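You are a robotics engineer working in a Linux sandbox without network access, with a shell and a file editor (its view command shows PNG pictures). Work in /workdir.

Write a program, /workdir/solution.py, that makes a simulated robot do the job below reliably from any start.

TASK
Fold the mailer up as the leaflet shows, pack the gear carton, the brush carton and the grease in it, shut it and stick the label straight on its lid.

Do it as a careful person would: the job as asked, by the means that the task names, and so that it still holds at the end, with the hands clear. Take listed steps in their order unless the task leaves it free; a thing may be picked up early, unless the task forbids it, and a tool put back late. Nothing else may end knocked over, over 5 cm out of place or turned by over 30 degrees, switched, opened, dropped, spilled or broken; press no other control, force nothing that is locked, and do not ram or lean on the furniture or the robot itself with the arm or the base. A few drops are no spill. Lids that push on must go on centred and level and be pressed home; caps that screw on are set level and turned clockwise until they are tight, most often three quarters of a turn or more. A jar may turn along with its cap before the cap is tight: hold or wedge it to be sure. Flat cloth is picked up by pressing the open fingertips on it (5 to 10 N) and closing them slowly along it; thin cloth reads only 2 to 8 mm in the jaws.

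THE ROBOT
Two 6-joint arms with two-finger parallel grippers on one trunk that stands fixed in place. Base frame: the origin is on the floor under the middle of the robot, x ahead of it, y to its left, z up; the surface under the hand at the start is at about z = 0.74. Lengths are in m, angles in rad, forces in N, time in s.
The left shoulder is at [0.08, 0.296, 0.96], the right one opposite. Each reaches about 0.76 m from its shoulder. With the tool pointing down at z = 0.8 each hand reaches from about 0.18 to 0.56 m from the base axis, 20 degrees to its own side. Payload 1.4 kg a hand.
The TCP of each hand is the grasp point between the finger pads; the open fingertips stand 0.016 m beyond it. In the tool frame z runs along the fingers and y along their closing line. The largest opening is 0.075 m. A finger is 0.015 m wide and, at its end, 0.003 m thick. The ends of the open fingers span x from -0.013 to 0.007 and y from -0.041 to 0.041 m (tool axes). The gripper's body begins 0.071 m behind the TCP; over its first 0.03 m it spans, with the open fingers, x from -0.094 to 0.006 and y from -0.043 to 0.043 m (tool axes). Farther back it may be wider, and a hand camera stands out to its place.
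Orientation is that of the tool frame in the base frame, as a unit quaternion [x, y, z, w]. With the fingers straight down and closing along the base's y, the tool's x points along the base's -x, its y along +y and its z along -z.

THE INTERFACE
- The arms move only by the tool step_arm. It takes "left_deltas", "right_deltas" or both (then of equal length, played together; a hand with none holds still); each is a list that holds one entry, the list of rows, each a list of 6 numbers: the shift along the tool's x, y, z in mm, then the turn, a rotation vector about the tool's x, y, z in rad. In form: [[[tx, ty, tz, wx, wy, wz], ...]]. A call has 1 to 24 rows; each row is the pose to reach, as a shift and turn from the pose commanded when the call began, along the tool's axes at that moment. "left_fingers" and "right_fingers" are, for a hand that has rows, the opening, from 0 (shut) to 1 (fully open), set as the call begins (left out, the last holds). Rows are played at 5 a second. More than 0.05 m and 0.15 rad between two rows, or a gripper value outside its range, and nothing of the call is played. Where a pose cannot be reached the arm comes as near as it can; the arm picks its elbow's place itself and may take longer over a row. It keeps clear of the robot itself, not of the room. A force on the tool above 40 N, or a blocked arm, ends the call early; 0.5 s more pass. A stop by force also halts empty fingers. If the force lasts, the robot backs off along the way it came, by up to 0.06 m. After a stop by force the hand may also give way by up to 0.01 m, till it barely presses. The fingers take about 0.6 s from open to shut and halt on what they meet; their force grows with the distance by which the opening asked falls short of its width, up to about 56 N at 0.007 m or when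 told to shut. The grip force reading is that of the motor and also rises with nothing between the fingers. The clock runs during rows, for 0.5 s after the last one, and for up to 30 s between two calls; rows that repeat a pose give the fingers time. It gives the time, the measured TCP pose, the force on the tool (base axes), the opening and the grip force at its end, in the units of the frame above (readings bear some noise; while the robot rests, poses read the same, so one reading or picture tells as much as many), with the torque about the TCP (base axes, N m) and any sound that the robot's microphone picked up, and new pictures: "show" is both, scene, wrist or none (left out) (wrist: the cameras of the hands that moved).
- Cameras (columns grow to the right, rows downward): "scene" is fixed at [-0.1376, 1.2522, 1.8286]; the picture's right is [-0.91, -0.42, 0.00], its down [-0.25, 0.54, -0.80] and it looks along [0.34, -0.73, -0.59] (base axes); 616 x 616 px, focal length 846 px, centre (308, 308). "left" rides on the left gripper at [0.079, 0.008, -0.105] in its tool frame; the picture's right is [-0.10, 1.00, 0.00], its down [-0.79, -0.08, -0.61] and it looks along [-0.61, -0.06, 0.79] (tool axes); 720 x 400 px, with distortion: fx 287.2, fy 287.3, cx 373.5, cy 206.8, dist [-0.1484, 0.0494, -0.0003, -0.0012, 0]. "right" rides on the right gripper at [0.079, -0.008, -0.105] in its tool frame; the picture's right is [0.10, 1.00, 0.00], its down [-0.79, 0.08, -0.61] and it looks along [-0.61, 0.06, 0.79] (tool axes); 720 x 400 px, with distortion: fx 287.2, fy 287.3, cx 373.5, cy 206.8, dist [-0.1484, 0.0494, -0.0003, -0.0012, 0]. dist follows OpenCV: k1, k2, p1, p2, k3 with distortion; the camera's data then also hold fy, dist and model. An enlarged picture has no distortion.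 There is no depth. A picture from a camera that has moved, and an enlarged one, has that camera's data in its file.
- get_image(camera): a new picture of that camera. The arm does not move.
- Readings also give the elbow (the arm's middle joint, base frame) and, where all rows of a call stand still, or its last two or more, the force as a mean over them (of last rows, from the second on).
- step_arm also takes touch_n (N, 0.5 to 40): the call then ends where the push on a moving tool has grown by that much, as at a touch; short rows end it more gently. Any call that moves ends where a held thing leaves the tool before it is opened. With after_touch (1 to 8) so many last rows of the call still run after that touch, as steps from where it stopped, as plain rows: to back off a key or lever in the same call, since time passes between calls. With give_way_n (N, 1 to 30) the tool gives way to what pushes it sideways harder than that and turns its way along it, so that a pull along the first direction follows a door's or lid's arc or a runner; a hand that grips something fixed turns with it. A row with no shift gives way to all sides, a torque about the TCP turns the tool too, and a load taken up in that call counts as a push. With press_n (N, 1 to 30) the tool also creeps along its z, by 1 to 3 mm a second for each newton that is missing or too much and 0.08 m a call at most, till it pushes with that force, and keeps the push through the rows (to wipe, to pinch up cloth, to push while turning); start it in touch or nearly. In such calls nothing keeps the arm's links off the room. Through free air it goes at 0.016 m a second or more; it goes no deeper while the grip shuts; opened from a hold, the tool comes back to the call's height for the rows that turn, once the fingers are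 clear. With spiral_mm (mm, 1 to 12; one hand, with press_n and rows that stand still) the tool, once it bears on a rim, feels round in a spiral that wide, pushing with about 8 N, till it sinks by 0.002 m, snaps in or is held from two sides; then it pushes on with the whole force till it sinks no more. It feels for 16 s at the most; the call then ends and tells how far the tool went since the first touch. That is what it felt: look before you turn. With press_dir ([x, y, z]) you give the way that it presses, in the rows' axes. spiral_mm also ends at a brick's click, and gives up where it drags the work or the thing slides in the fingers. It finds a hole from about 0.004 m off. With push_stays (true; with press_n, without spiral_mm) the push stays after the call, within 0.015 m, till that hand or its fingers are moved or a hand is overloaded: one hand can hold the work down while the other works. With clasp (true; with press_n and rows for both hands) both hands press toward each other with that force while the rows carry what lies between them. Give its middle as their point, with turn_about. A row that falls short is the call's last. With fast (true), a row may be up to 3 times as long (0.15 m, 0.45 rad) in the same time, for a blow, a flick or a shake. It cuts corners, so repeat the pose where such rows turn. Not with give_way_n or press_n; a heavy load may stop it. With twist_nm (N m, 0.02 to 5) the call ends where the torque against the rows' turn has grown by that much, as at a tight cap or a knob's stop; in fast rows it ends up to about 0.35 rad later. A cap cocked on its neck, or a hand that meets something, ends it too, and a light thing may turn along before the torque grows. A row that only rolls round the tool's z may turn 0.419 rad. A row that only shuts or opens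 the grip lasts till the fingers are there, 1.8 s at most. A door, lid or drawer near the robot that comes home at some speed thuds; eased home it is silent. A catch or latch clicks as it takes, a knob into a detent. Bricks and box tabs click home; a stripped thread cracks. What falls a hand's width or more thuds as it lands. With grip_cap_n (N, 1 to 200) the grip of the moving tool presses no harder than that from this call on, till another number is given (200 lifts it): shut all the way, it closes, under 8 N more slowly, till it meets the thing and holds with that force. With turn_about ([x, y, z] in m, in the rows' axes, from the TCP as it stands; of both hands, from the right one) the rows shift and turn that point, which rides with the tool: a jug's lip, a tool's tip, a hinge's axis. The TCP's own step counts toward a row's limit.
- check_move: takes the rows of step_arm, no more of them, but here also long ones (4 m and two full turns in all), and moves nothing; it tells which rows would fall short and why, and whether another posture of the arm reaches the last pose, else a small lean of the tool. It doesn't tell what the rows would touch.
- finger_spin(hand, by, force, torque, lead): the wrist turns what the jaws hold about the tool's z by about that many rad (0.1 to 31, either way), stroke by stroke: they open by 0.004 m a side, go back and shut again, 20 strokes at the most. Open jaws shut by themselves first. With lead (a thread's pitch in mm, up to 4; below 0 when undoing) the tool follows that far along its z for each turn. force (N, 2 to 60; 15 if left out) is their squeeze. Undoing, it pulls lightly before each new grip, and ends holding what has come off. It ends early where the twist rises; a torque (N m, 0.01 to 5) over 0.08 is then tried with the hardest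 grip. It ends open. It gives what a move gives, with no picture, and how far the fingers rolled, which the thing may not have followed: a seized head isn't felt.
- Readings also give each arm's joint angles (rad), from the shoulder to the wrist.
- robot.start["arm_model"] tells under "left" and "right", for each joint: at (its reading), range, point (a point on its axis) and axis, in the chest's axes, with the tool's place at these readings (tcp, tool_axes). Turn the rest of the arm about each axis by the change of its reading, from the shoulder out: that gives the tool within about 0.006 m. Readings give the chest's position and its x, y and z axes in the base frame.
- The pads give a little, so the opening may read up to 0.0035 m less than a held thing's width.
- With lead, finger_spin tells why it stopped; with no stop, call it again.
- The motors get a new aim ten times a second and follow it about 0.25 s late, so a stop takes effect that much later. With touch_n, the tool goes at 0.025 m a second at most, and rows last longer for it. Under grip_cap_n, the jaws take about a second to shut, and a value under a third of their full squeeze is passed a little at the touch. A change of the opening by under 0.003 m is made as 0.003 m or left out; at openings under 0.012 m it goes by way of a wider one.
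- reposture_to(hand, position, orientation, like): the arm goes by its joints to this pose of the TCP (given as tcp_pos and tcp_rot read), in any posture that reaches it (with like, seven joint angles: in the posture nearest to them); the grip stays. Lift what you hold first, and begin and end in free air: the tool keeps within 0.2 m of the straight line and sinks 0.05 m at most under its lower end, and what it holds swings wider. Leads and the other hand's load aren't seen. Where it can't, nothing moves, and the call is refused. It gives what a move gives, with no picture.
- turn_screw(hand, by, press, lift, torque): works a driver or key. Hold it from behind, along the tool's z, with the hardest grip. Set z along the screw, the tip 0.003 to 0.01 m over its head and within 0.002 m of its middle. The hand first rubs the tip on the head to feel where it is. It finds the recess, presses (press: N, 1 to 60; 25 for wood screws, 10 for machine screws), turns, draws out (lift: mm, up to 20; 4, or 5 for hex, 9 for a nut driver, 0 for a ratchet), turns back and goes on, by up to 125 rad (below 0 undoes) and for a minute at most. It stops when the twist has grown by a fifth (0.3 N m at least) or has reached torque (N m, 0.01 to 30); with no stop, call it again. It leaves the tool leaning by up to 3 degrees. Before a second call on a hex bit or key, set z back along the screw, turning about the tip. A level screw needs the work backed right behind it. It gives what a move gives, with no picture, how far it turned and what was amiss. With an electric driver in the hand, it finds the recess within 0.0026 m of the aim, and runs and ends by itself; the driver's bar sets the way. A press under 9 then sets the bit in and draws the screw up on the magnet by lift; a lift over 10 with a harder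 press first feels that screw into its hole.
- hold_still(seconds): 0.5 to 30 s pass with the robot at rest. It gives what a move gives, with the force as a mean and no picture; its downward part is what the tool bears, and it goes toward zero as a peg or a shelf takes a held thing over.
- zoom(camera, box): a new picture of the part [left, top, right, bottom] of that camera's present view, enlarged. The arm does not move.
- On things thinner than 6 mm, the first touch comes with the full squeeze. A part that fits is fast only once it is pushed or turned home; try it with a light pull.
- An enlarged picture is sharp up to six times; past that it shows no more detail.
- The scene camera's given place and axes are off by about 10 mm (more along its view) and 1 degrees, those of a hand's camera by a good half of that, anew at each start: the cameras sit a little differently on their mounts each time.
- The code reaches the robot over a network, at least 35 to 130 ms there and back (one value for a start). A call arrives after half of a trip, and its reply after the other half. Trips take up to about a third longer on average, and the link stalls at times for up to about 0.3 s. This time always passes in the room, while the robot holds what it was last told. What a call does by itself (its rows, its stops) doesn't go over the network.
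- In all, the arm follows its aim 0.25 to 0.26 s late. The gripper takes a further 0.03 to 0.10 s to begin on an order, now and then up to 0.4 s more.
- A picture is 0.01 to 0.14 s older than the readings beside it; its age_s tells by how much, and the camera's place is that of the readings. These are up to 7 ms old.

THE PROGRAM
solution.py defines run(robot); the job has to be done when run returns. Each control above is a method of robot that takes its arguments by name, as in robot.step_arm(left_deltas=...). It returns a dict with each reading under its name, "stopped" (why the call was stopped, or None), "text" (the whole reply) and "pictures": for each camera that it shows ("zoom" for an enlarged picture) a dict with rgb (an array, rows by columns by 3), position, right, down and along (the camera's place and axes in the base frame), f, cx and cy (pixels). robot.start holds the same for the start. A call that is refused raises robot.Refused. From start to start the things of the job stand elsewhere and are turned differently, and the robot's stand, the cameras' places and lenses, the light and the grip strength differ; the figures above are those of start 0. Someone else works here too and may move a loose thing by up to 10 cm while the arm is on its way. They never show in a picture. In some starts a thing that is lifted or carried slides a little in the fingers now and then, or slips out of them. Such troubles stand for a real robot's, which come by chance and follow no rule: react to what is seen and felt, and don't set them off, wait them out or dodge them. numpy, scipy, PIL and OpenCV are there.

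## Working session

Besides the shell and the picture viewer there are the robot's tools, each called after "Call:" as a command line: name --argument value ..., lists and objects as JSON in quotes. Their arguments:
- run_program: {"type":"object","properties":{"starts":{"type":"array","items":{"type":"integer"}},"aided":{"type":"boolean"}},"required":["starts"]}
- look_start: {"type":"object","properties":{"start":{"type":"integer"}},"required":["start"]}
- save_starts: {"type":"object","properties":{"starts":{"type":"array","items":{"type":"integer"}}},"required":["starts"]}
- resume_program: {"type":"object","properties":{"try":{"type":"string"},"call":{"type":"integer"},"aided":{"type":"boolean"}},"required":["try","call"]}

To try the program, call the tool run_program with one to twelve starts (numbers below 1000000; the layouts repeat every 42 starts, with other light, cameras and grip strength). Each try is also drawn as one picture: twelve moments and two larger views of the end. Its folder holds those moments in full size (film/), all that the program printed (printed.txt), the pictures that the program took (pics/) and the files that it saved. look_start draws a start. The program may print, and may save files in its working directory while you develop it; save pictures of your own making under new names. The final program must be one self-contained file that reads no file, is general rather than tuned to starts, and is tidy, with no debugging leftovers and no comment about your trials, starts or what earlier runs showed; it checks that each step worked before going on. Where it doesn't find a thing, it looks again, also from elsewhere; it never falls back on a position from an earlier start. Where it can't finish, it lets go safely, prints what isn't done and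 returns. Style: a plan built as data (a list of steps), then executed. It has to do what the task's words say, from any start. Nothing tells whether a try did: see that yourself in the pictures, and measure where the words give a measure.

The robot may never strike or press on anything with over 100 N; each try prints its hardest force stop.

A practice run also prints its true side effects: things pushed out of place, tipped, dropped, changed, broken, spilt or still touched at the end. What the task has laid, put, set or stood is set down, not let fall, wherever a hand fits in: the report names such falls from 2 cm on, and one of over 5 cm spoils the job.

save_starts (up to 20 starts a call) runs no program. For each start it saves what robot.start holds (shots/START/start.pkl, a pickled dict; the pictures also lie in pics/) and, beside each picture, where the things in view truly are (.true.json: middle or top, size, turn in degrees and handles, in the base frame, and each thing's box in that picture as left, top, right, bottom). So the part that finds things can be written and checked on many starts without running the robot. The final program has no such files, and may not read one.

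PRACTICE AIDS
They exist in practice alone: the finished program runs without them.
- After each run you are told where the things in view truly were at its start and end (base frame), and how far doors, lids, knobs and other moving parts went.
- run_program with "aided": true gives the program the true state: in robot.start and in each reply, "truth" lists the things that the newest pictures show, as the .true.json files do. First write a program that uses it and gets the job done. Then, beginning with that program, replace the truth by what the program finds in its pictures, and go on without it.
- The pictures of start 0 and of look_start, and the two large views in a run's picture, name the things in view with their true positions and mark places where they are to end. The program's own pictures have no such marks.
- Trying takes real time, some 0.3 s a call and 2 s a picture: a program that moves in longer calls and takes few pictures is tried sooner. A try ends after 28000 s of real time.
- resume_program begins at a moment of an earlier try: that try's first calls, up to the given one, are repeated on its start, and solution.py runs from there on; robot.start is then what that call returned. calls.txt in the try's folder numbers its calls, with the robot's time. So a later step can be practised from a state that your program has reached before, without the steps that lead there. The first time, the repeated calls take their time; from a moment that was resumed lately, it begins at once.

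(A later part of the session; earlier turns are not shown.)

```bash
cd /workdir; cat src/o_plan.py src/i_route.py
```

```text
# ---------------------------------------------------------------- steps
# A step's moves serve the router's rehearsal too. After each try of a step, the pictures tell whether it is done.

class Fold:
    """Moves that leave some creases at least at the given angles. A fold with a peak goes farther at each new try."""

    def __init__(self, script, goal, peak=None, **fixed):
        self.script, self.goal, self.peak, self.fixed = script, goal, peak, fixed

    def moves(self, angles, hold, attempt=0):
        return self.script(angles, **self.fixed, **({"peak": self.peak + 5 * attempt} if self.peak else {}))

    def reached(self, angles, short=0):
        return all(angles[crease] >= least - short for crease, least in self.goal.items())

    def done(self, job, grip, attempt):
        """After two tries a little less will do."""
        return self.reached(grip.cast.angles(job.room.angles), 3 * max(attempt - 1, 0))

    def perform(self, job, grip, attempt):
        moves = grip.cast.moves(self.moves(grip.cast.angles(job.room.angles), grip.hold, attempt))
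        if not any(grip.cast.worker in move.paths for move in moves):
            job.park(grip.cast.worker)
        if not grip.hold:
            job.approach(grip.cast.worker, moves)
        job.play(moves)
        job.inspect(grip.cast.worker, list(after({}, moves)))


class Press(Fold):
    """A fold that is made at least once, however the card looks."""

    def done(self, job, grip, attempt):
        return attempt > 0 and super().done(job, grip, attempt)


class Check:
    """A step that is done again if the steps after it have undone it."""

    def __init__(self, step):
        self.done, self.perform = step.done, step.perform

    def moves(self, angles, hold):
        return []

    def reached(self, angles):
        return True


class Lock(Fold):
    """A side wall is rolled over. It is locked once both its tabs have clicked, or else if it stays up try after try."""

    def __init__(self):
        super().__init__(lock_side_moves, {"right outer": 75})
        self.stands, self.clicks = 0, 0

    def moves(self, angles, hold, attempt=None):
        return self.script(angles) + (click_side_moves() if attempt is None else [])

    def reached(self, angles):
        return False

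    def done(self, job, grip, attempt):
        return set(grip.cast.angles(LOCKED)) <= job.locked

    def perform(self, job, grip, attempt):
        self.clicks -= job.rig.clicks
        try:
            super().perform(job, grip, attempt)
            self.stands = self.stands + 1 if grip.cast.angles(job.room.angles)["right outer"] > 75 else 0
            if self.stands and self.clicks + job.rig.clicks < 2:
                job.play(grip.cast.moves(click_side_moves()))
                if self.clicks + job.rig.clicks < 2:
                    job.inspect(grip.cast.worker, list(grip.cast.angles(ROLLED)))
        finally:
            self.clicks += job.rig.clicks
        if self.stands > 4 or self.stands and self.clicks >= 2:
            job.lock(grip.cast.angles(LOCKED))


class Pack:
    """An item goes to its slot in the box."""

    def __init__(self, item, x):
        self.item, self.x = item, x

    def moves(self, angles, hold, side=1):
        return put_moves(hand_at(side * self.x, -4, 9, (90, PACK_PITCH, 0)), KINDS[self.item].size[0], 72)

    def reached(self, angles):
        return False

    def done(self, job, grip, attempt):
        return self.item in job.packed

    def way(self, room, planned):
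        """The grasp, with either hand, and the moves that bring the item to its slot most easily; None if none do."""
        item, best = room.items[self.item], (np.inf, None)
        for cast in CASTS:
            moves = cast.moves(self.moves(room.angles, None, cast.side * planned.side))
            putting = max(Rehearsal(moves, room.angles).margins(room, room.box[None])[0], 0.003 * (cast == planned))
            for grasp in item_grasps(cast.worker, item.size, True):
                margin = min(putting, picking_margin(room, self.item, grasp)) - 0.002
                if margin > 0:
                    ends, _ = room.postures(grasp.hand, np.array([item.frame @ grasp.tip, room.box @ moves[0].paths[grasp.hand][0][0]]))
                    cost = penalty(margin) + 0.15 * np.linalg.norm(np.diff(ends, axis=0) * JOINT_WEIGHTS)
                    best = min(best, (cost, (grasp, moves)), key=lambda way: way[0])
        return best[1]

    def perform(self, job, grip, attempt):
        room, job.packing_cast = job.room, job.packing_cast if job.packed else grip.cast

        def choose():
            if not self.way(room, job.packing_cast):
                job.set_aside(self.item, room.box, room.angles, [(rehearse(grip, [self], room.angles), room.box[None])])
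            way = self.way(room, job.packing_cast)
            if not way:
                raise Failed(f"the {self.item} can't be gripped where it lies")
            return way

        moves = job.pick_up(self.item, choose)
        job.approach(job.cargo.grasp.hand, moves)
        job.play(moves)
        job.unload()
        job.locate(self.item)


class Stick:
    """The label goes from the feeder onto the lid."""

    def __init__(self, pinch):
        self.pinch, self.pinched, self.stuck = pinch, False, False
        self.place = LID_TOP @ pose([pinch.cast.side * LABEL_MIDDLE * MM, -LABEL_LENGTH / 2, 0])

    def moves(self, angles, hold):
        return lay_label_moves(self.place, self.pinch.cast.side, self.pinch.skew) + smooth_label_moves(self.place)

    def reached(self, angles):
        return False

    def done(self, job, grip, attempt):
        return self.stuck

    def perform(self, job, grip, attempt):
        cast, slope, skew = self.pinch
        job.park(other_hand(LABELLER))
        if not self.pinched or len(job.pilot.loads[LABELLER]) or self.seen_on_lid(job) is None:
            self.fetch(job)
            lay = cast.moves(lay_label_moves(self.place, cast.side, skew))
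            job.approach(LABELLER, lay)
            job.play(lay[:2])
            job.pilot.loads[LABELLER] = NO_LOAD
            job.play(lay[2:])
            job.park(other_hand(LABELLER))
        smooth = cast.moves(smooth_label_moves(self.place))
        job.approach(LABELLER, smooth)
        job.play(smooth)
        job.inspect(LABELLER, ["lid"])
        label = self.seen_on_lid(job)
        self.stuck = label is not None
        if self.stuck and abs(wrap(heading(label), np.pi)) > 5 * DEG:
            print("The label is on the lid, but not straight.")

    def fetch(self, job):
        """A label that was pinched before, and is neither on the lid nor on the feeder, still sticks to the fingers."""
        cast, slope, skew = self.pinch
        moves = cast.moves(take_label_moves(slope, skew))
        if not self.pinched:
            job.find("label")
            job.play(moves[:2], job.room.label)
        moves, self.pinched, job.pilot.loads[LABELLER] = moves[-1 if self.pinched else 2:], True, LABEL_LOAD
        job.play(moves, job.room.label)
        label, feeder = job.room.label, job.room.feeder
        if job.notice("label", job.look(LABELLER)):
            self.pinched, job.pilot.loads[LABELLER], job.room.feeder = False, NO_LOAD, feeder
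            if apart(label, job.room.label) > 0.015:
                raise Hopeless("the label has slid out of place on the feeder")
            raise Failed("the label is still on the feeder")

    @staticmethod
    def seen_on_lid(job):
        """The label's pose in the box frame, if it shows on the lid."""
        kind, box = KINDS["label"], job.room.box
        lid = apply(box @ LID_TOP, _cuboid(160, 100, 0))
        for look in (partial(job.zoom, lid), partial(job.look_at, LABELLER, lid + 0.004 * UP)):
            place = spot(look(), kind, box[:2, 3] - 0.05, box[:2, 3] + 0.05, lid[:, 2].mean() - kind.size[2])
            if place is not None and np.linalg.norm((place - box)[:2, 3]) < 0.07:
                return inverse(box) @ place


class Phase:
    """Steps that are done with one grip at one place, the holds that can carry the mailer there, and the creases
    that no longer move from then on."""

    def __init__(self, title, steps, holds=(None,), sides=(1, -1), workers=HANDS, carriers=(), regrips=1, locked=None):
        self.title, self.steps, self.regrips, self.locked = title, steps, regrips, locked or {}
        self.grips = [Grip(Cast(worker, side), hold) for worker in workers for side in sides for hold in holds]
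        self.carriers = [Grip(cast, hold) for cast in CASTS for hold in carriers]
        self.packs = [step.item for step in steps if isinstance(step, Pack)]

    def steps_left(self, grip, angles):
        return [step for step in self.steps if not step.reached(grip.cast.angles(angles))] or self.steps[-1:]


def build_plan(pinch):
    """The leaflet's steps. Moves are written for the right side; side -1 mirrors them."""
    ears = [Fold(ear_moves, {f"right {end} ear": 83}, 161, end=end) for end in ("front", "back")]
    ears.append(Check(ears[0]))
    raise_side = Fold(raise_side_moves, {"right outer": 32})
    wing = Fold(wing_moves, {"right wing": 86}, 158)
    wall = [WALL_PINCH]
    return [
        Phase("lift the front wall", [Fold(lift_front_moves, {"front": 26}, 78)], BRIDGES[:1], carriers=BRIDGES, regrips=3),
        Phase("lift the back wall", [Fold(lift_back_moves, {"back": 27}, 68)], BRIDGES[:1], carriers=BRIDGES, regrips=2),
        Phase("raise the front wall", [Fold(front_moves, {"front": 74}, 148)], [FLOOR_PIN], carriers=BRIDGES),
        Phase("raise the back wall", [Fold(back_moves, {"back": 78}, 150)], [FLAP_PIN], carriers=wall),
        Phase("turn in the right ears", ears, wall, [1], carriers=wall),
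        Phase("turn in the left ears", ears, wall, [-1], carriers=wall),
        Phase("roll and lock the left wall", [raise_side, Fold(square_back_moves, {"back": 84}, 93), Lock()], wall, [-1], carriers=wall),
        Phase("roll and lock the right wall", [raise_side, Lock()], wall, [1], carriers=wall),
        Phase("pack the three items", [Pack(item, x) for item, x in zip(ITEMS, (-49, -1, 49))], workers=[PACKER], carriers=wall),
        Phase("turn in the lid's right wing", [wing], [TUCK_PINCH], [1], carriers=wall),
        Phase("turn in the lid's left wing", [wing, Fold(bend_tuck_moves, {"tuck": 25}, 74)], [TUCK_PINCH], [-1]),
        Phase("lower the lid", [Fold(lower_lid_moves, {"lid": 32})], carriers=wall, locked=WINGS_IN),
        Phase("tuck the flap in", [Fold(curl_tuck_moves, {"tuck": 67}, 136), Fold(tuck_in_moves, {"lid": HELD_SHUT}, 117)], [BACKSTOP]),
        Phase("press the lid home", [Press(press_lid_moves, {"lid": 87})]),
        Phase("stick the label on", [Stick(pinch)], sides=[pinch.cast.side], workers=[LABELLER], carriers=[CLASP]),
    ]


# ---------------------------------------------------------------- carrying the plan out

class Foreman:
    """Takes the job through the plan's phases, and finds a new route whenever the mailer has left the old one."""

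    def __init__(self, job, plan):
        self.job, self.plan, self.stops = job, list(plan), []

    def on_route(self):
        room, stop = self.job.room, self.stops[0]
        if stop.legs:
            return apart(room.box, stop.legs[0].boxes[0]) < 0.02
        return not self.plan[0].carriers or (apart(room.box, stop.box) < 0.025 and self.margin() > 0.002)

    def margin(self):
        """The room for the rest of this phase, with the mailer as it now lies."""
        room, grip = self.job.room, self.stops[0].grip
        rehearsal = rehearse(grip, self.plan[0].steps_left(grip, room.angles), room.angles)
        return min([rehearsal.margins(room, room.box[None])[0]]
                   + [rehearsal.footprint_margins(item, room.box[None])[0] + 0.004 for item in room.items.values()])

    def creases_in_play(self):
        if not self.stops:
            return []
        cast, hold = self.stops[0].grip
        angles = cast.angles(self.job.room.angles)
        return list(cast.angles(after({}, [move for step in self.plan[0].steps for move in step.moves(angles, hold)])))

    def route(self):
        stops, aside = Router(self.job.room, self.plan).best()
        if not stops and not (self.stops and not self.stops[0].legs):
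            self.job.room.daring = 0.005
            raise Failed("the hands find no place at which to fold the mailer")
        if stops:
            sweeps = [(stop.rehearsal, stop.box[None]) for stop in stops]
            sweeps += [(leg.rehearsal, leg.boxes) for stop in stops for leg in stop.legs]
            for name in aside:
                self.stops, packing = [], next(stop for phase, stop in zip(self.plan, stops) if phase.packs)
                self.job.set_aside(name, packing.box, packing.rehearsal.start, sweeps)
            self.stops = stops

    def arrive(self):
        for _ in range(3):
            if not self.stops or not self.on_route():
                self.route()
            while self.stops[0].legs and self.on_route():
                self.job.take(self.stops[0].legs[0].grip)
                if self.on_route():
                    self.job.carry(self.stops[0].legs.pop(0))
            if not self.stops[0].legs and self.on_route():
                return

    def work(self):
        job = self.job
        job.lock(self.plan[0].locked)
        for step in self.plan[0].steps:
            for attempt in range(4):
                if self.stops and step.done(job, self.stops[0].grip, attempt):
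                    break
                if attempt == 3:
                    raise Failed("the card doesn't stay as it should")
                self.arrive()
                grip = self.stops[0].grip
                if job.grip != grip:
                    job.take(grip)
                    if grip.hold in (WALL_PINCH, TUCK_PINCH):
                        job.inspect(grip.cast.worker)
                step.perform(job, grip, attempt)

    def carry_out(self):
        setbacks = 0
        while self.plan:
            try:
                if setbacks:
                    self.job.let_go()
                    self.job.take_stock(self.creases_in_play())
                self.work()
            except Failed as trouble:
                setbacks += 1
                print(f"Setback at '{self.plan[0].title}': {trouble}")
                if setbacks > 3 or isinstance(trouble, Hopeless):
                    raise
            else:
                setbacks = 0
                del self.plan[0], self.stops[0]


def run(robot):
    job, foreman = Job(robot), None
    try:
        get_ready(job)
        foreman = Foreman(job, build_plan(label_pinch_for(job.room)))
        foreman.carry_out()
    except (Failed, robot.Refused) as trouble:
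        left = ", ".join(phase.title for phase in foreman.plan) if foreman else "the whole job"
        print(f"Stopped because {trouble}. Not done: {left}.")
    with suppress(Failed, robot.Refused):
        job.let_go()
        for name in HANDS:
            job.park(name)


# ---------------------------------------------------------------- where on the bench each phase is done
# The hands reach each fold only with the mailer at certain places, so it is carried about between the phases.

Grip = namedtuple("Grip", "cast hold")
Leg = namedtuple("Leg", "grip boxes rehearsal")
Stop = namedtuple("Stop", "legs grip box rehearsal")
SET_ASIDE_COST = 3.0


def after(angles, moves):
    """The crease angles that these moves leave."""
    for move in moves:
        angles = {**angles, **move.card}
    return angles


def rehearse(grip, steps, angles, support=FLOOR_CORNERS):
    """A rehearsal of taking a hold, doing these steps and letting go."""
    seen = grip.cast.angles(angles)
    moves = grip.hold.take(seen) if grip.hold else []
    for step in steps:
        moves += step.moves(after(seen, moves), grip.hold)
    moves += grip.hold.leave(after(seen, moves)) if grip.hold else []
    return Rehearsal(grip.cast.moves(moves), angles, support)


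class Router:
    """Finds the cheapest way through the phases on a grid of places round the box's present one."""
    STRIDE = np.array([0.02, 0.02, 7.5 * DEG])

    def __init__(self, room, phases):
        self.room, self.phases, angles = room, phases, room.angles
        here = np.r_[room.box[:2, 3], heading(room.box)]
        low = np.minimum(np.ceil(([0.24, -0.2] - here[:2]) / 0.02), 0).astype(int)
        high = np.maximum(np.floor(([0.58, 0.26] - here[:2]) / 0.02), 0).astype(int)
        cells = np.moveaxis(np.mgrid[low[0]:high[0] + 1, low[1]:high[1] + 1, :48], 0, -1)
        self.boxes, self.start = flat_poses(here + cells * self.STRIDE), (-low[0], -low[1], 0)
        self.layers, self.rehearsals, packed = [], [], set()
        for phase in phases:
            items = {name: item for name, item in room.items.items() if name not in packed}
            ways = {grip: rehearse(grip, phase.steps_left(grip, angles), angles) for grip in phase.grips}
            carries = {grip: rehearse(grip, [], angles, FLOOR_CORNERS / 2) for grip in phase.carriers}
            for rehearsal in carries.values() if phase is phases[0] else ():
                rehearsal.excuse(room)
            self.rehearsals.append((ways, carries))
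            self.layers.append([{grip: self.margins(rehearsal, items, phase.packs, angles) for grip, rehearsal in ways.items()},
                                {grip: self.margins(rehearsal, items, (), angles) for grip, rehearsal in carries.items()}])
            angles, packed = next(iter(ways.values())).end, packed | set(phase.packs)

    def margins(self, rehearsal, items, packs, angles):
        """Maps of the margin to the room, and to each loose item."""
        boxes = self.boxes.reshape(-1, 4, 4)
        maps = {None: rehearsal.margins(self.room, boxes)}
        alive = maps[None] > 0
        for name, item in items.items():
            maps[name] = np.ones(len(boxes))
            if alive.any():
                maps[name][alive] = rehearsal.footprint_margins(item, boxes[alive])
                if name in packs:
                    picking = packing_margins(self.room, name, item.frame[None], boxes[alive], angles)[0]
                    maps[name][alive] = np.minimum(maps[name][alive], picking)
        return {name: values.reshape(self.boxes.shape[:3]) for name, values in maps.items()}

    @staticmethod
    def spread(value, toll):
        """From each cell, the least cost of carrying the box on to any cell and paying the value there."""
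        cost = np.where(np.isfinite(toll), value + toll, np.inf)
        while True:
            less = np.minimum(cost, minimum_filter(cost, 3, mode=("nearest", "nearest", "wrap")) + toll)
            if (less == cost).all():
                return cost
            cost = less

    def descend(self, cost, final, cell):
        cells = [cell]
        while cost[cells[-1]] < final[cells[-1]]:
            near = cells[-1] + np.mgrid[-1:2, -1:2, -1:2].reshape(3, -1).T
            near[:, 2] %= cost.shape[2]
            near = near[((near >= 0) & (near < cost.shape)).all(1)]
            cells.append(tuple(near[cost[tuple(near.T)].argmin()]))
        return cells

    def solve(self, aside):
        """Cost and stops of the best way, with these items out of it."""
        def cost_of(maps):
            return penalty(np.min([values for name, values in maps.items() if name not in aside], 0))

        value, trail = np.zeros(self.boxes.shape[:3]), []
        for phase, (ways, carries) in reversed(list(zip(self.phases, self.layers))):
            doing = {grip: 4 * cost_of(maps) for grip, maps in ways.items()}
            values, rounds = [value + np.min(list(doing.values()), 0)], []
            tolls = {grip: 0.02 + 0.3 * cost_of(maps) for grip, maps in carries.items()}
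            for _ in range(phase.regrips if tolls else 0):
                costs = {grip: self.spread(values[-1], toll) for grip, toll in tolls.items()}
                totals = {grip: cost + 3 * tolls[grip] + (0.2 if grip in ways else grip.hold.effort) for grip, cost in costs.items()}
                rounds.append((costs, totals))
                values.append(np.min([values[-1], *totals.values()], 0))
            trail.append((doing, values, rounds, tolls))
            value = values[-1]
        cell, stops = self.start, []
        if not np.isfinite(value[cell]):
            return np.inf, None
        for (doing, values, rounds, tolls), (ways, carries) in zip(reversed(trail), self.rehearsals):
            legs = []
            for before, (costs, totals) in reversed(list(zip(values, rounds))):
                grip = min(totals, key=lambda grip: totals[grip][cell])
                if totals[grip][cell] < before[cell]:
                    cells = self.descend(costs[grip], before + tolls[grip], cell)
                    legs.append(Leg(grip, np.array([self.boxes[cell] for cell in cells]), carries[grip]))
                    cell = cells[-1]
            grip = min(doing, key=lambda grip: doing[grip][cell])
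            stops.append(Stop(legs, grip, self.boxes[cell], ways[grip]))
        return value[self.start], stops

    def best(self):
        """The stops, None if there is no way, and the items that have to be set aside for them."""
        names = tuple(self.room.items)
        least, stops = self.solve(names)
        best = (least + SET_ASIDE_COST * len(names), stops, names)
        for count in range(len(names)):
            for aside in combinations(names, count):
                if least + SET_ASIDE_COST * count < best[0] - 0.5:
                    cost, stops = self.solve(aside)
                    best = min(best, (cost + SET_ASIDE_COST * count, stops, aside), key=lambda way: way[0])
        return best[1:]
```

```bash
cd /workdir; cat src/l_fit.py src/h_rehearse.py
```

```text
# ---------------------------------------------------------------- measuring the half-folded mailer

def _panel_edges(spacing=5.0):
    """Points all round every panel of the flat pattern: the panel's number, the point, the edge's direction."""
    samples = [_edge_samples(outline, spacing) for *_, outline in PANELS.values()]
    points, normals = (np.pad(np.vstack(part), ((0, 0), (0, 1))) for part in zip(*samples))
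    return np.repeat(np.arange(len(PANELS)), [len(p) for p, _ in samples]), points * MM, np.cross(UP, normals)


def _swings(crease, panel):
    return panel is not None and (panel == crease or _swings(crease, PANELS[panel][0]))


EDGE_PANELS, EDGE_POINTS, EDGE_WAYS = _panel_edges()
SWINGS = np.array([[_swings(crease, panel) for panel in PANELS] for crease in CREASES])
HINGES = np.array([[np.r_[PANELS[crease][1], 0] * MM, np.r_[PANELS[crease][2], 0]] for crease in CREASES])

# The edges that a picture should show. Where the card ends against something else, the normal points out of it.
Edges = namedtuple("Edges", "panels points pixels normals outline scale")


class Sighting:
    """A picture of the mailer, with the balls of the arms as they then stood."""

    def __init__(self, view, balls, doubt):
        self.view, self.doubt = view, doubt
        eye = view.frame[:3, 3]
        self.balls = balls[np.linalg.norm(balls[:, :3] - eye, axis=1) > balls[:, 3] + 0.015] - [0, 0, 0, 0.002]
        rgb = view.smooth
        light = np.log(rgb[..., 0] + rgb[..., 1] + 40)
        gy, gx = np.gradient(light)
        self.tensor = cv2.GaussianBlur(np.dstack([gx * gx, 2 * gx * gy, gy * gy]), (0, 0), 1.1)
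        dark = (rgb.max(-1) < 95) & (np.ptp(rgb, axis=-1) < 0.16 * rgb.max(-1) + 4)
        dark = cv2.morphologyEx(dark.astype(np.uint8), cv2.MORPH_OPEN, np.ones((5, 5), np.uint8)) > 0
        self.layers = np.dstack([rgb[..., 0] - rgb[..., 1], is_card(rgb), is_bench(rgb) & ~dark, dark]).astype(np.float32)

    def edges(self, box, stack, chosen):
        """The chosen edge points that lie in the open, for the mailer at this pose."""
        view, camera = self.view, inverse(box) @ self.view.frame
        eye, frames = camera[:3, 3], stack[EDGE_PANELS[chosen]]
        points = np.einsum("nij,nj->ni", frames[:, :3, :3], EDGE_POINTS[chosen]) + frames[:, :3, 3]
        ways = np.einsum("nij,nj->ni", frames[:, :3, :3], EDGE_WAYS[chosen])
        across = np.cross(unit(points - eye), ways)
        keep = view.holds(view.project(points, camera), 4) & (np.linalg.norm(across, axis=1) > 0.3)
        keep &= card_hits(stack, eye, points)[1] > -2.5 * MM
        keep[keep] = ~balls_hide(self.balls[None], view.frame[None, :3, 3], apply(box, points[keep]))[0]
        panels, points, ways, across, faces = EDGE_PANELS[chosen][keep], points[keep], ways[keep], unit(across[keep]), frames[keep, :3, 2]
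        beside = points + np.array([1.5, 4, -1.5, -4])[:, None, None] * MM * across
        hit, behind = (part.reshape(4, -1) for part in card_hits(stack, eye, beside.reshape(-1, 3)))
        side = (hit[:2] < 0).all(0) * 1.0 - ((hit[2:] < 0).all(0) & (hit[:2] >= 0).any(0))
        bend = np.abs((stack[hit[0], :3, 2] * stack[hit[2], :3, 2]).sum(1))
        step = np.abs((behind[0] - behind[2]) * (unit(points - eye) * faces).sum(1))
        inner = (hit >= 0).all(0) & (hit[0] != hit[2]) & ((bend < 0.85) | (step > 0.008))
        across *= np.where(side < 0, -1, 1)[:, None]
        points += (np.abs(side) * np.sign((faces * across).sum(1)) * CARD / 2)[:, None] * faces
        pixels, ahead, out = view.project(points + MM * np.array([0 * ways, ways, across]), camera)
        normals = unit((ahead - pixels) @ [[0, 1], [-1, 0]])
        scale = ((out - pixels) * normals).sum(1)
        keep = ((side != 0) | inner) & np.isfinite(scale)
        return Edges(*(part[keep] for part in (panels, points, pixels, normals * np.sign(scale)[:, None], side != 0, np.abs(scale))))

    def match(self, edges, reach):
        """For each edge point: how many pixels off the picture shows the edge, how clearly, and its vote on the model."""
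        if not len(edges.points):
            return np.zeros((3, 0))
        steps = np.arange(-reach - 3, reach + 3.01, 0.5)
        grid = (edges.pixels[:, None] + steps[:, None] * edges.normals[:, None]).astype(np.float32)
        tint, card, bench, dark = np.moveaxis(cv2.remap(self.layers, grid, None, cv2.INTER_LINEAR, None, cv2.BORDER_REPLICATE), -1, 0)
        x, y = edges.normals.T
        energy = np.einsum("nsk,kn->ns", cv2.remap(self.tensor, grid, None, cv2.INTER_LINEAR), [x * x, x * y, y * y])
        cardless = 1 - np.maximum(card[:, 10:-2], card[:, 12:]) - dark[:, 10:-2]
        ends = (tint[:, 4:-8] - tint[:, 8:-4]).clip(0) / 22 * (np.maximum(card[:, :-12], card[:, 3:-9]) > 0.4) * (cardless > 0.4)
        folds = np.sqrt(energy[:, 6:-6].clip(0)) / 0.045 * (np.minimum(card[:, :-12], card[:, 12:]) > 0.4)
        strength = np.where(edges.outline[:, None], ends, folds)
        before, here, after = strength[:, :-2], strength[:, 1:-1], strength[:, 2:]
        peaks = np.minimum(here, 1.3) * (here >= before) * (here >= after) * (1 - 0.5 * (steps[7:-7] / reach) ** 2)
        k, best, middle = np.arange(len(peaks)), peaks.argmax(1), len(steps) // 2
        offset = steps[7:-7][best] + 0.25 * ((before - after) / np.minimum(before - 2 * here + after, -1e-3))[k, best].clip(-1, 1)
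        clarity = peaks[k, best].clip(0, 1)
        hidden = (dark[:, [0, middle, -1]].max(1) > 0.5) | (card[:, 0] + bench[:, 0] < 0.3)
        vote = np.where(edges.outline, clarity - 0.45, 0.6 * (clarity - 0.5))
        return offset, clarity, np.where(bench[:, 0] > 0.5, -1.0, np.where(hidden, vote.clip(0), vote))

    def cover(self, points):
        """For sets of points in the base frame: how many of each set show as card, less those that show as bench."""
        grid = np.nan_to_num(self.view.project(points), nan=-99).astype(np.float32)
        return cv2.remap(cv2.GaussianBlur(self.layers[..., 1] - self.layers[..., 2], (0, 0), 2), grid, None, cv2.INTER_LINEAR).sum(1)


def likely_places(sightings, box, angles, count=3):
    """Poses of the mailer near this one at which it best covers the card in the pictures."""
    points = np.vstack([apply(frame, CARD_POINTS[name]) for name, frame in panel_frames(angles).items()])[::17]
    shifts = np.arange(-0.12, 0.121, 0.01)
    places = np.array(list(product(shifts, shifts, np.arange(-42, 43, 6) * DEG))) + [*box[:2, 3], heading(box)]
    boxes = flat_poses(places)
    spread = points @ boxes[:, :3, :3].swapaxes(1, 2) + boxes[:, None, :3, 3]
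    worth = sum(sighting.cover(spread) for sighting in sightings)
    for _ in range(count):
        best = worth.argmax()
        yield boxes[best]
        worth[np.abs((places - places[best]) / [0.025, 0.025, 10 * DEG]).max(1) < 1] = -np.inf


class MailerFit:
    """The mailer's pose and crease angles, fitted to the edges in some pictures.
    Loose creases may be at any angle, locked ones are known, and the rest is probably as expected.
    A mailer that has rocked back lies on its lid instead of its floor."""

    def __init__(self, sightings, box, angles, loose=(), locked=(), rocked=False):
        self.sightings, self.angles, self.rocked = sightings, {crease: angles.get(crease, 0.0) for crease in CREASES}, rocked
        self.box = box @ self.lean
        self.expected, self.offsets = dict(self.angles), np.zeros((len(sightings), 6))
        self.leeway = np.array([0.5 if crease in locked else 8.0 if crease in loose else 4.0 for crease in CREASES])
        free = [crease for crease in CREASES if crease not in locked and "top" not in crease]
        loose = [crease for crease in free if crease in loose]
        self.refine((14, 9, 5), self.fixed_by(loose), 0.4)
        for k, crease in enumerate(loose):
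            self.scan(crease, self.fixed_by(loose[k + 1:]))
        self.refine((8, 5, 3), self.fixed_by(()))
        for _ in range(4):
            self.tally()
            doubted = [crease for crease in free if self.against[crease] > 6 + 0.3 * self.support[crease]]
            if not doubted:
                break
            before = self.score, self.box, dict(self.angles), dict(self.expected), self.offsets
            free.remove(doubted[0])
            self.scan(doubted[0], self.fixed_by(()))
            self.refine((6, 3), self.fixed_by(()))
            if self.tally() < before[0]:
                _, self.box, self.angles, self.expected, self.offsets = before
        self.refine((3,), self.fixed_by(()))
        self.tally()

    @staticmethod
    def fixed_by(creases):
        """The panels that none of these creases swings."""
        return ~SWINGS[[crease in creases for crease in CREASES]].any(0)

    @property
    def lean(self):
        return tilted(HALF_DEPTH, -self.angles["back"] * self.rocked)

    @property
    def flat(self):
        box = self.box @ inverse(self.lean)
        return flat_pose(*box[:2, 3], heading(box), BENCH + CARD / 2)

    @property
    def sound(self):
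        return self.score > 45 and self.agreement > 0.68 - 0.0003 * self.score

    def unseen(self, creases):
        """Those of the creases whose angle rests on too little of the pictures."""
        return [crease for crease in creases if self.support[crease] < 5 and "top" not in crease and "inner" not in crease]

    def votes(self, angles, chosen, reach):
        """The panel and the vote of each chosen edge point that shows."""
        stack = panel_stack(angles)
        edges = [sighting.edges(self.box @ nudge(offset), stack, chosen) for sighting, offset in zip(self.sightings, self.offsets)]
        return (np.concatenate([part.panels for part in edges]),
                np.concatenate([sighting.match(part, reach)[2] for sighting, part in zip(self.sightings, edges)]))

    def tally(self):
        """Add up the votes for and against what each crease swings; returns their sum over the whole mailer."""
        panels, votes = self.votes(self.angles, np.ones(len(EDGE_PANELS), bool), 2)
        swung = SWINGS[:, panels]
        self.support, self.against = (dict(zip(CREASES, swung @ part.clip(0))) for part in (votes, -votes))
        self.score, self.agreement = votes.sum(), votes.clip(0).sum() / max(np.abs(votes).sum(), 1)
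        return self.score

    def scan(self, crease, panels):
        """Try a crease at all angles, judging by those of these panels that it swings."""
        chosen = (panels & SWINGS[CREASES.index(crease)])[EDGE_PANELS]
        chosen[np.flatnonzero(chosen)[::2]] = chosen.sum() < 120
        if "inner" in crease:
            tried = [{crease: 0.55 * roll, PANELS[crease][0]: 0.45 * roll} for roll in range(-6, 190, 4)]
        elif crease == "lid":
            tried = [lid_angles(angle) for angle in range(-12, 95, 3)]
        else:
            tried = [{crease: angle} for angle in range(-12, 125, 2 if crease == "back" else 3)]
        worth = [self.votes({**self.angles, **change}, chosen, 4)[1].sum() + 2 * (abs(change[crease] - self.expected[crease]) < 12)
                 for change in tried]
        self.angles.update(tried[np.argmax(worth)])
        self.expected.update(tried[np.argmax(worth)])
        self.refine((5,), panels)

    def refine(self, reaches, panels, give=1.0):
        """Gauss-Newton steps on the edges of these panels. Each picture may see the mailer a little offset."""
        chosen, count = panels[EDGE_PANELS], len(CREASES)
        doubts = [sighting.doubt * np.repeat([MM, 0.2 * DEG], 3) for sighting in self.sightings]
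        firmness = np.concatenate([give * self.leeway, [0.02, 0.02, 0.5 * MM, 0.4 * DEG, 0.4 * DEG, 0.1], *doubts]) ** -2.0
        for reach in reaches:
            stack = panel_stack(self.angles)
            rows, misses, weights, noise = map(np.concatenate, zip(*(self.equations(k, stack, chosen, reach)
                                                                     for k in range(len(self.sightings)))))
            now = np.r_[[self.angles[crease] - self.expected[crease] for crease in CREASES],
                        twist(inverse(self.flat @ self.lean) @ self.box), self.offsets.ravel()]
            step = np.zeros(len(now))
            for _ in range(4):
                weighted = rows.T * weights / (1 + ((misses - rows @ step) / np.maximum(noise, reach / 4)) ** 2) ** 2
                step = np.linalg.solve(weighted @ rows + np.diag(firmness), weighted @ misses - firmness * now)
            self.angles = {crease: self.angles[crease] + change for crease, change in zip(CREASES, step)}
            self.box, self.offsets = self.box @ nudge(step[count:count + 6]), self.offsets + step[count + 6:].reshape(-1, 6)

    def equations(self, k, stack, chosen, reach):
        """For picture k: how each edge point moves with the unknowns, how far it is off, its weight and its noise."""
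        sighting, box, count = self.sightings[k], self.box @ nudge(self.offsets[k]), len(CREASES)
        edges = sighting.edges(box, stack, chosen)
        miss, clarity, _ = sighting.match(edges, reach)
        moved = sighting.view.project(edges.points + np.eye(3)[:, None] * MM, inverse(box) @ sighting.view.frame)
        slope = np.nan_to_num(((moved - edges.pixels) * edges.normals).sum(-1).T / MM)
        torque = np.cross(edges.points, slope)
        origins, axes = np.einsum("cij,ckj->kci", stack[1:, :3, :3], HINGES)
        rows = np.zeros((len(miss), count + 6 + self.offsets.size))
        rows[:, :count] = (torque @ axes.T + slope @ np.cross(origins + stack[1:, :3, 3], axes).T) * SWINGS.T[edges.panels] * DEG
        rows[:, count:count + 6] = rows[:, count + 6 + 6 * k:count + 12 + 6 * k] = np.c_[slope, torque]
        noise = np.hypot(0.5, 0.5 * edges.scale) * np.where(edges.outline, 1, 1.7)
        return rows, miss, (clarity - 0.3).clip(0) / (2 * noise) ** 2, noise


# ---------------------------------------------------------------- rehearsing moves
# A margin is the least clearance (m) that moves keep from everything, joints' ends included; below 0 they can't be made.

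AMPLE = 0.022
FLOOR_CORNERS = np.array([(x, y, 0) for x in (-80, 80) for y in (-52, 52)]) * MM


def _card_points(spacing=6.0):
    points = {}
    for name, (*_, outline) in PANELS.items():
        low, high = np.min(outline, 0), np.max(outline, 0)
        grid = np.mgrid[low[0] + 3:high[0]:spacing, low[1] + 3:high[1]:spacing].reshape(2, -1).T
        flat = np.vstack([grid[_inside(outline, grid)], outline, _edge_samples(outline, 4.0)[0]])
        points[name] = np.c_[flat, np.zeros(len(flat))] * MM
    return points


CARD_POINTS = _card_points()


def card_blocks(angles, box=np.eye(4)):
    return [Block(box @ frame, CARD_POINTS[name].min(0) - UP * CARD / 2, CARD_POINTS[name].max(0) + UP * CARD / 2)
            for name, frame in panel_frames(angles).items()]


def penalty(margin):
    return np.where(margin > 0, (1 - np.minimum(margin, AMPLE) / AMPLE) ** 2, np.inf)


class Thing:
    """Something on the bench, with its frame in the middle of its underside."""

    def __init__(self, frame, size):
        self.frame, self.size = frame, np.array(size)

    @property
    def block(self):
        return Block(self.frame, self.size * [-0.5, -0.5, 0], self.size * [0.5, 0.5, 1])

    @property
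    def outline(self):
        corners = np.array([(-1, -1), (1, -1), (1, 1), (-1, 1)]) * self.size[:2] / 2
        points = np.vstack([corners, _edge_samples(corners, 0.015)[0]])
        return apply(self.frame, np.c_[points, np.zeros(len(points))])


class Stand:
    """The robot's column, which card that juts out over the bench's edge can meet."""
    size = np.array([0.17, 0.17, 0.05])
    outline = np.array([(0.088 * np.cos(angle), 0.088 * np.sin(angle), BENCH) for angle in np.linspace(-1.6, 1.6, 17)])


class Room:
    """The arms and what stands round them. Daring is how much of the margins may be given up, where nothing else works."""
    daring = 0.0

    def __init__(self, arms):
        self.arms = arms
        self.edge, self.leaflet, self.feeder, self.label, self.items = 0.0, None, None, None, {}
        self.box, self.angles = None, {name: 0.0 for name in CREASES}

    def place_of(self, name):
        """Where the middle of an item or the label was last seen, if it was."""
        if name == "label" and self.label is not None:
            return self.label @ pose([0, LABEL_LENGTH / 2, 0])
        return self.items[name].frame if name in self.items else None

    @property
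    def blocks(self):
        blocks = TRUNK + ([self.feeder.block] if self.feeder else [])
        if self.leaflet:
            depth, length, height = self.leaflet.size
            foot = self.leaflet.frame @ pose([-depth / 2, 0, 0], turn([0, 20 * DEG, 0]))
            blocks = blocks + [Block(foot, (0, -length / 2, 0), (depth, length / 2, height))]
        return blocks

    @property
    def fixtures(self):
        return [thing for thing in (self.feeder, self.leaflet, Stand) if thing]

    @property
    def loose_blocks(self):
        card = card_blocks(self.angles, self.box) if self.box is not None else []
        return [block for block in card if block.top > BENCH + 0.008] + [item.block for item in self.items.values()]

    def gaps(self, balls):
        """How clear of the room an arm stands; the fingers may come down to the bench."""
        above = (balls[:, :ARM_BALLS + len(PALM), 2] - balls[:, :ARM_BALLS + len(PALM), 3]).min(1) - BENCH + 0.008
        return np.minimum(least_gaps(self.blocks, balls[:, 2:]), above)

    def postures(self, name, tips):
        """Joints for fingertip poses, with their margin to the joints' ends."""
        arm = self.arms[name]
        q = arm.linkage.joints(tips)
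        return q, 0.15 * (arm.linkage.leeway(q - arm.errors[:6]) - 0.07)


class Rehearsal:
    """Moves laid out as snapshots, to be tried with the box at many places at once."""
    CELL, HALF = 0.003, 130

    def __init__(self, moves, angles=None, support=FLOOR_CORNERS):
        self.shots, self.support, self.fields, self.start, self.grace = [], [support], {}, angles, 0.0
        tips, pushes, widths, lean = {}, {}, {}, np.eye(4)
        for move in moves:
            count = max(len(path) for path in move.paths.values())
            widths, before, leant = {**widths, **move.fingers}, angles, lean
            angles, lean = angles and {**angles, **move.card}, lean if move.lean is None else move.lean
            for k in range(count):
                share = (k + 1) / count
                for name, path in move.paths.items():
                    tips[name], pushes[name] = path[min(k, len(path) - 1)]
                if self.differs(tips, 0.008 if k == count - 1 else 0.025):
                    shape = angles and {name: before[name] + share * (angles[name] - before[name]) for name in angles}
                    self.shots.append((dict(tips), dict(pushes), widths, shape, blend(leant, lean, share)))
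            self.support += [tip[:3, 3] for path in move.paths.values() for tip, push in path if tip[2, 3] < 0.01 and push[2] < -4]
        self.support, self.end = np.vstack(self.support), angles

    def differs(self, tips, least):
        last = self.shots[-1][0] if self.shots else {}
        return any(name not in last or np.abs(tip - last[name]).max(0) @ [0.1, 0.1, 0.1, 1] > least for name, tip in tips.items())

    def margins(self, room, boxes):
        """The margins with the box frame at each of these poses, loose things aside."""
        margin = ((boxes[:, 0, :3] @ self.support.T).min(1) + boxes[:, 0, 3] - room.edge + 0.012) if self.end else np.ones(len(boxes))
        shots = [self.shots[k] for k in sorted(range(len(self.shots)), key=lambda k: k % 4)]
        tests = [partial(self.reach_margins, room, shot[0]) for shot in shots]
        tests += [partial(self.footprint_margins, thing) for thing in room.fixtures if self.end]
        for test in tests + [partial(self.bulk_margins, room, *shot) for shot in shots]:
            alive = np.flatnonzero(margin > 0)
            if len(alive):
                margin[alive] = np.minimum(margin[alive], test(boxes[alive]) + room.daring)
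        return margin

    @staticmethod
    def reach_margins(room, tips, boxes):
        return np.min([room.postures(name, boxes @ tip)[1] for name, tip in tips.items()], 0)

    @staticmethod
    def bulk_margins(room, tips, pushes, widths, shape, lean, boxes):
        """The robot keeps its arms off its trunk as they are read, which is not quite where they are,
        and apart as they are commanded: a hand that pushes is commanded beyond its place."""
        blocks = [block for block in card_blocks(shape, lean) if block.top > 0.03] if shape else []
        gaps, arms = [], []
        for name, tip in tips.items():
            arm, hand = room.arms[name], hand_balls(widths.get(name, 0.0))
            q = arm.linkage.joints(boxes @ tip)
            balls, read = arm.linkage.balls(q, hand), arm.read_linkage.balls(q - arm.errors[:6], hand)
            wrist = balls[:, 4:ARM_BALLS].copy()
            wrist[..., :3] = (wrist[..., :3] - boxes[:, None, :3, 3]) @ boxes[:, :3, :3]
            gaps += [room.gaps(balls), least_gaps(blocks, wrist), least_gaps(TRUNK[:1], read[:, 2:]) - 0.003]
            beyond = 0.006 * pushes[name] / max(1.0, np.linalg.norm(pushes[name]) / 4)
            balls[:, ARM_BALLS:, :3] += (boxes[:, :3, :3] @ beyond)[:, None]
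            arms.append(balls[:, 3:])
        if len(arms) == 2:
            gaps += [ball_gaps(a[:, :ARM_BALLS - 3], b) for a, b in (arms, arms[::-1])]
        return np.min(gaps, 0)

    def footprint_margins(self, thing, boxes):
        """Margins between a thing on the bench and all that the card and the hands sweep at its height."""
        height = min(thing.size[2], 0.08) + 0.008
        key = round(height, 2)
        if key not in self.fields:
            free = np.ones((2 * self.HALF,) * 2, np.uint8)
            for tips, _, widths, shape, lean in self.shots:
                for name, frame in (panel_frames(shape) if shape else {}).items():
                    points = apply(lean @ frame, CARD_POINTS[name])
                    free[self.cells(*points[points[:, 2] < height, :2].T)] = 0
                for name, tip in tips.items():
                    balls = placed(hand_balls(widths.get(name, 0.0)), tip[None, :3, 3], tip[None, :3, :3])[0]
                    balls = balls[balls[:, 2] - balls[:, 3] < height]
                    for row, column, radius in zip(*self.cells(*balls[:, :2].T), balls[:, 3] / self.CELL + 1.5):
                        cv2.circle(free, (int(column), int(row)), int(radius), 0, -1)
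            free = cv2.morphologyEx(free, cv2.MORPH_OPEN, np.ones((3, 3), np.uint8))
            self.fields[key] = (cv2.distanceTransform(free, cv2.DIST_L2, 5) - 1.5) * self.CELL
        places = (thing.outline @ [1, 1j, 0] - (boxes[:, :2, 3] @ [1, 1j])[:, None]) * (boxes[:, 0, :2] @ [1, 1j])[:, None]
        return self.fields[key][self.cells(places.real, places.imag)].min(1) + self.grace

    def excuse(self, room):
        """Let the mailer come as near to the fixtures as it already lies."""
        self.grace = np.clip(0.004 - min(self.footprint_margins(thing, room.box[None])[0] for thing in room.fixtures), 0, 0.012)

    def cells(self, x, y):
        return tuple(np.clip(v / self.CELL + self.HALF + 0.5, 0, 2 * self.HALF - 1).astype(int) for v in (y, x))
```

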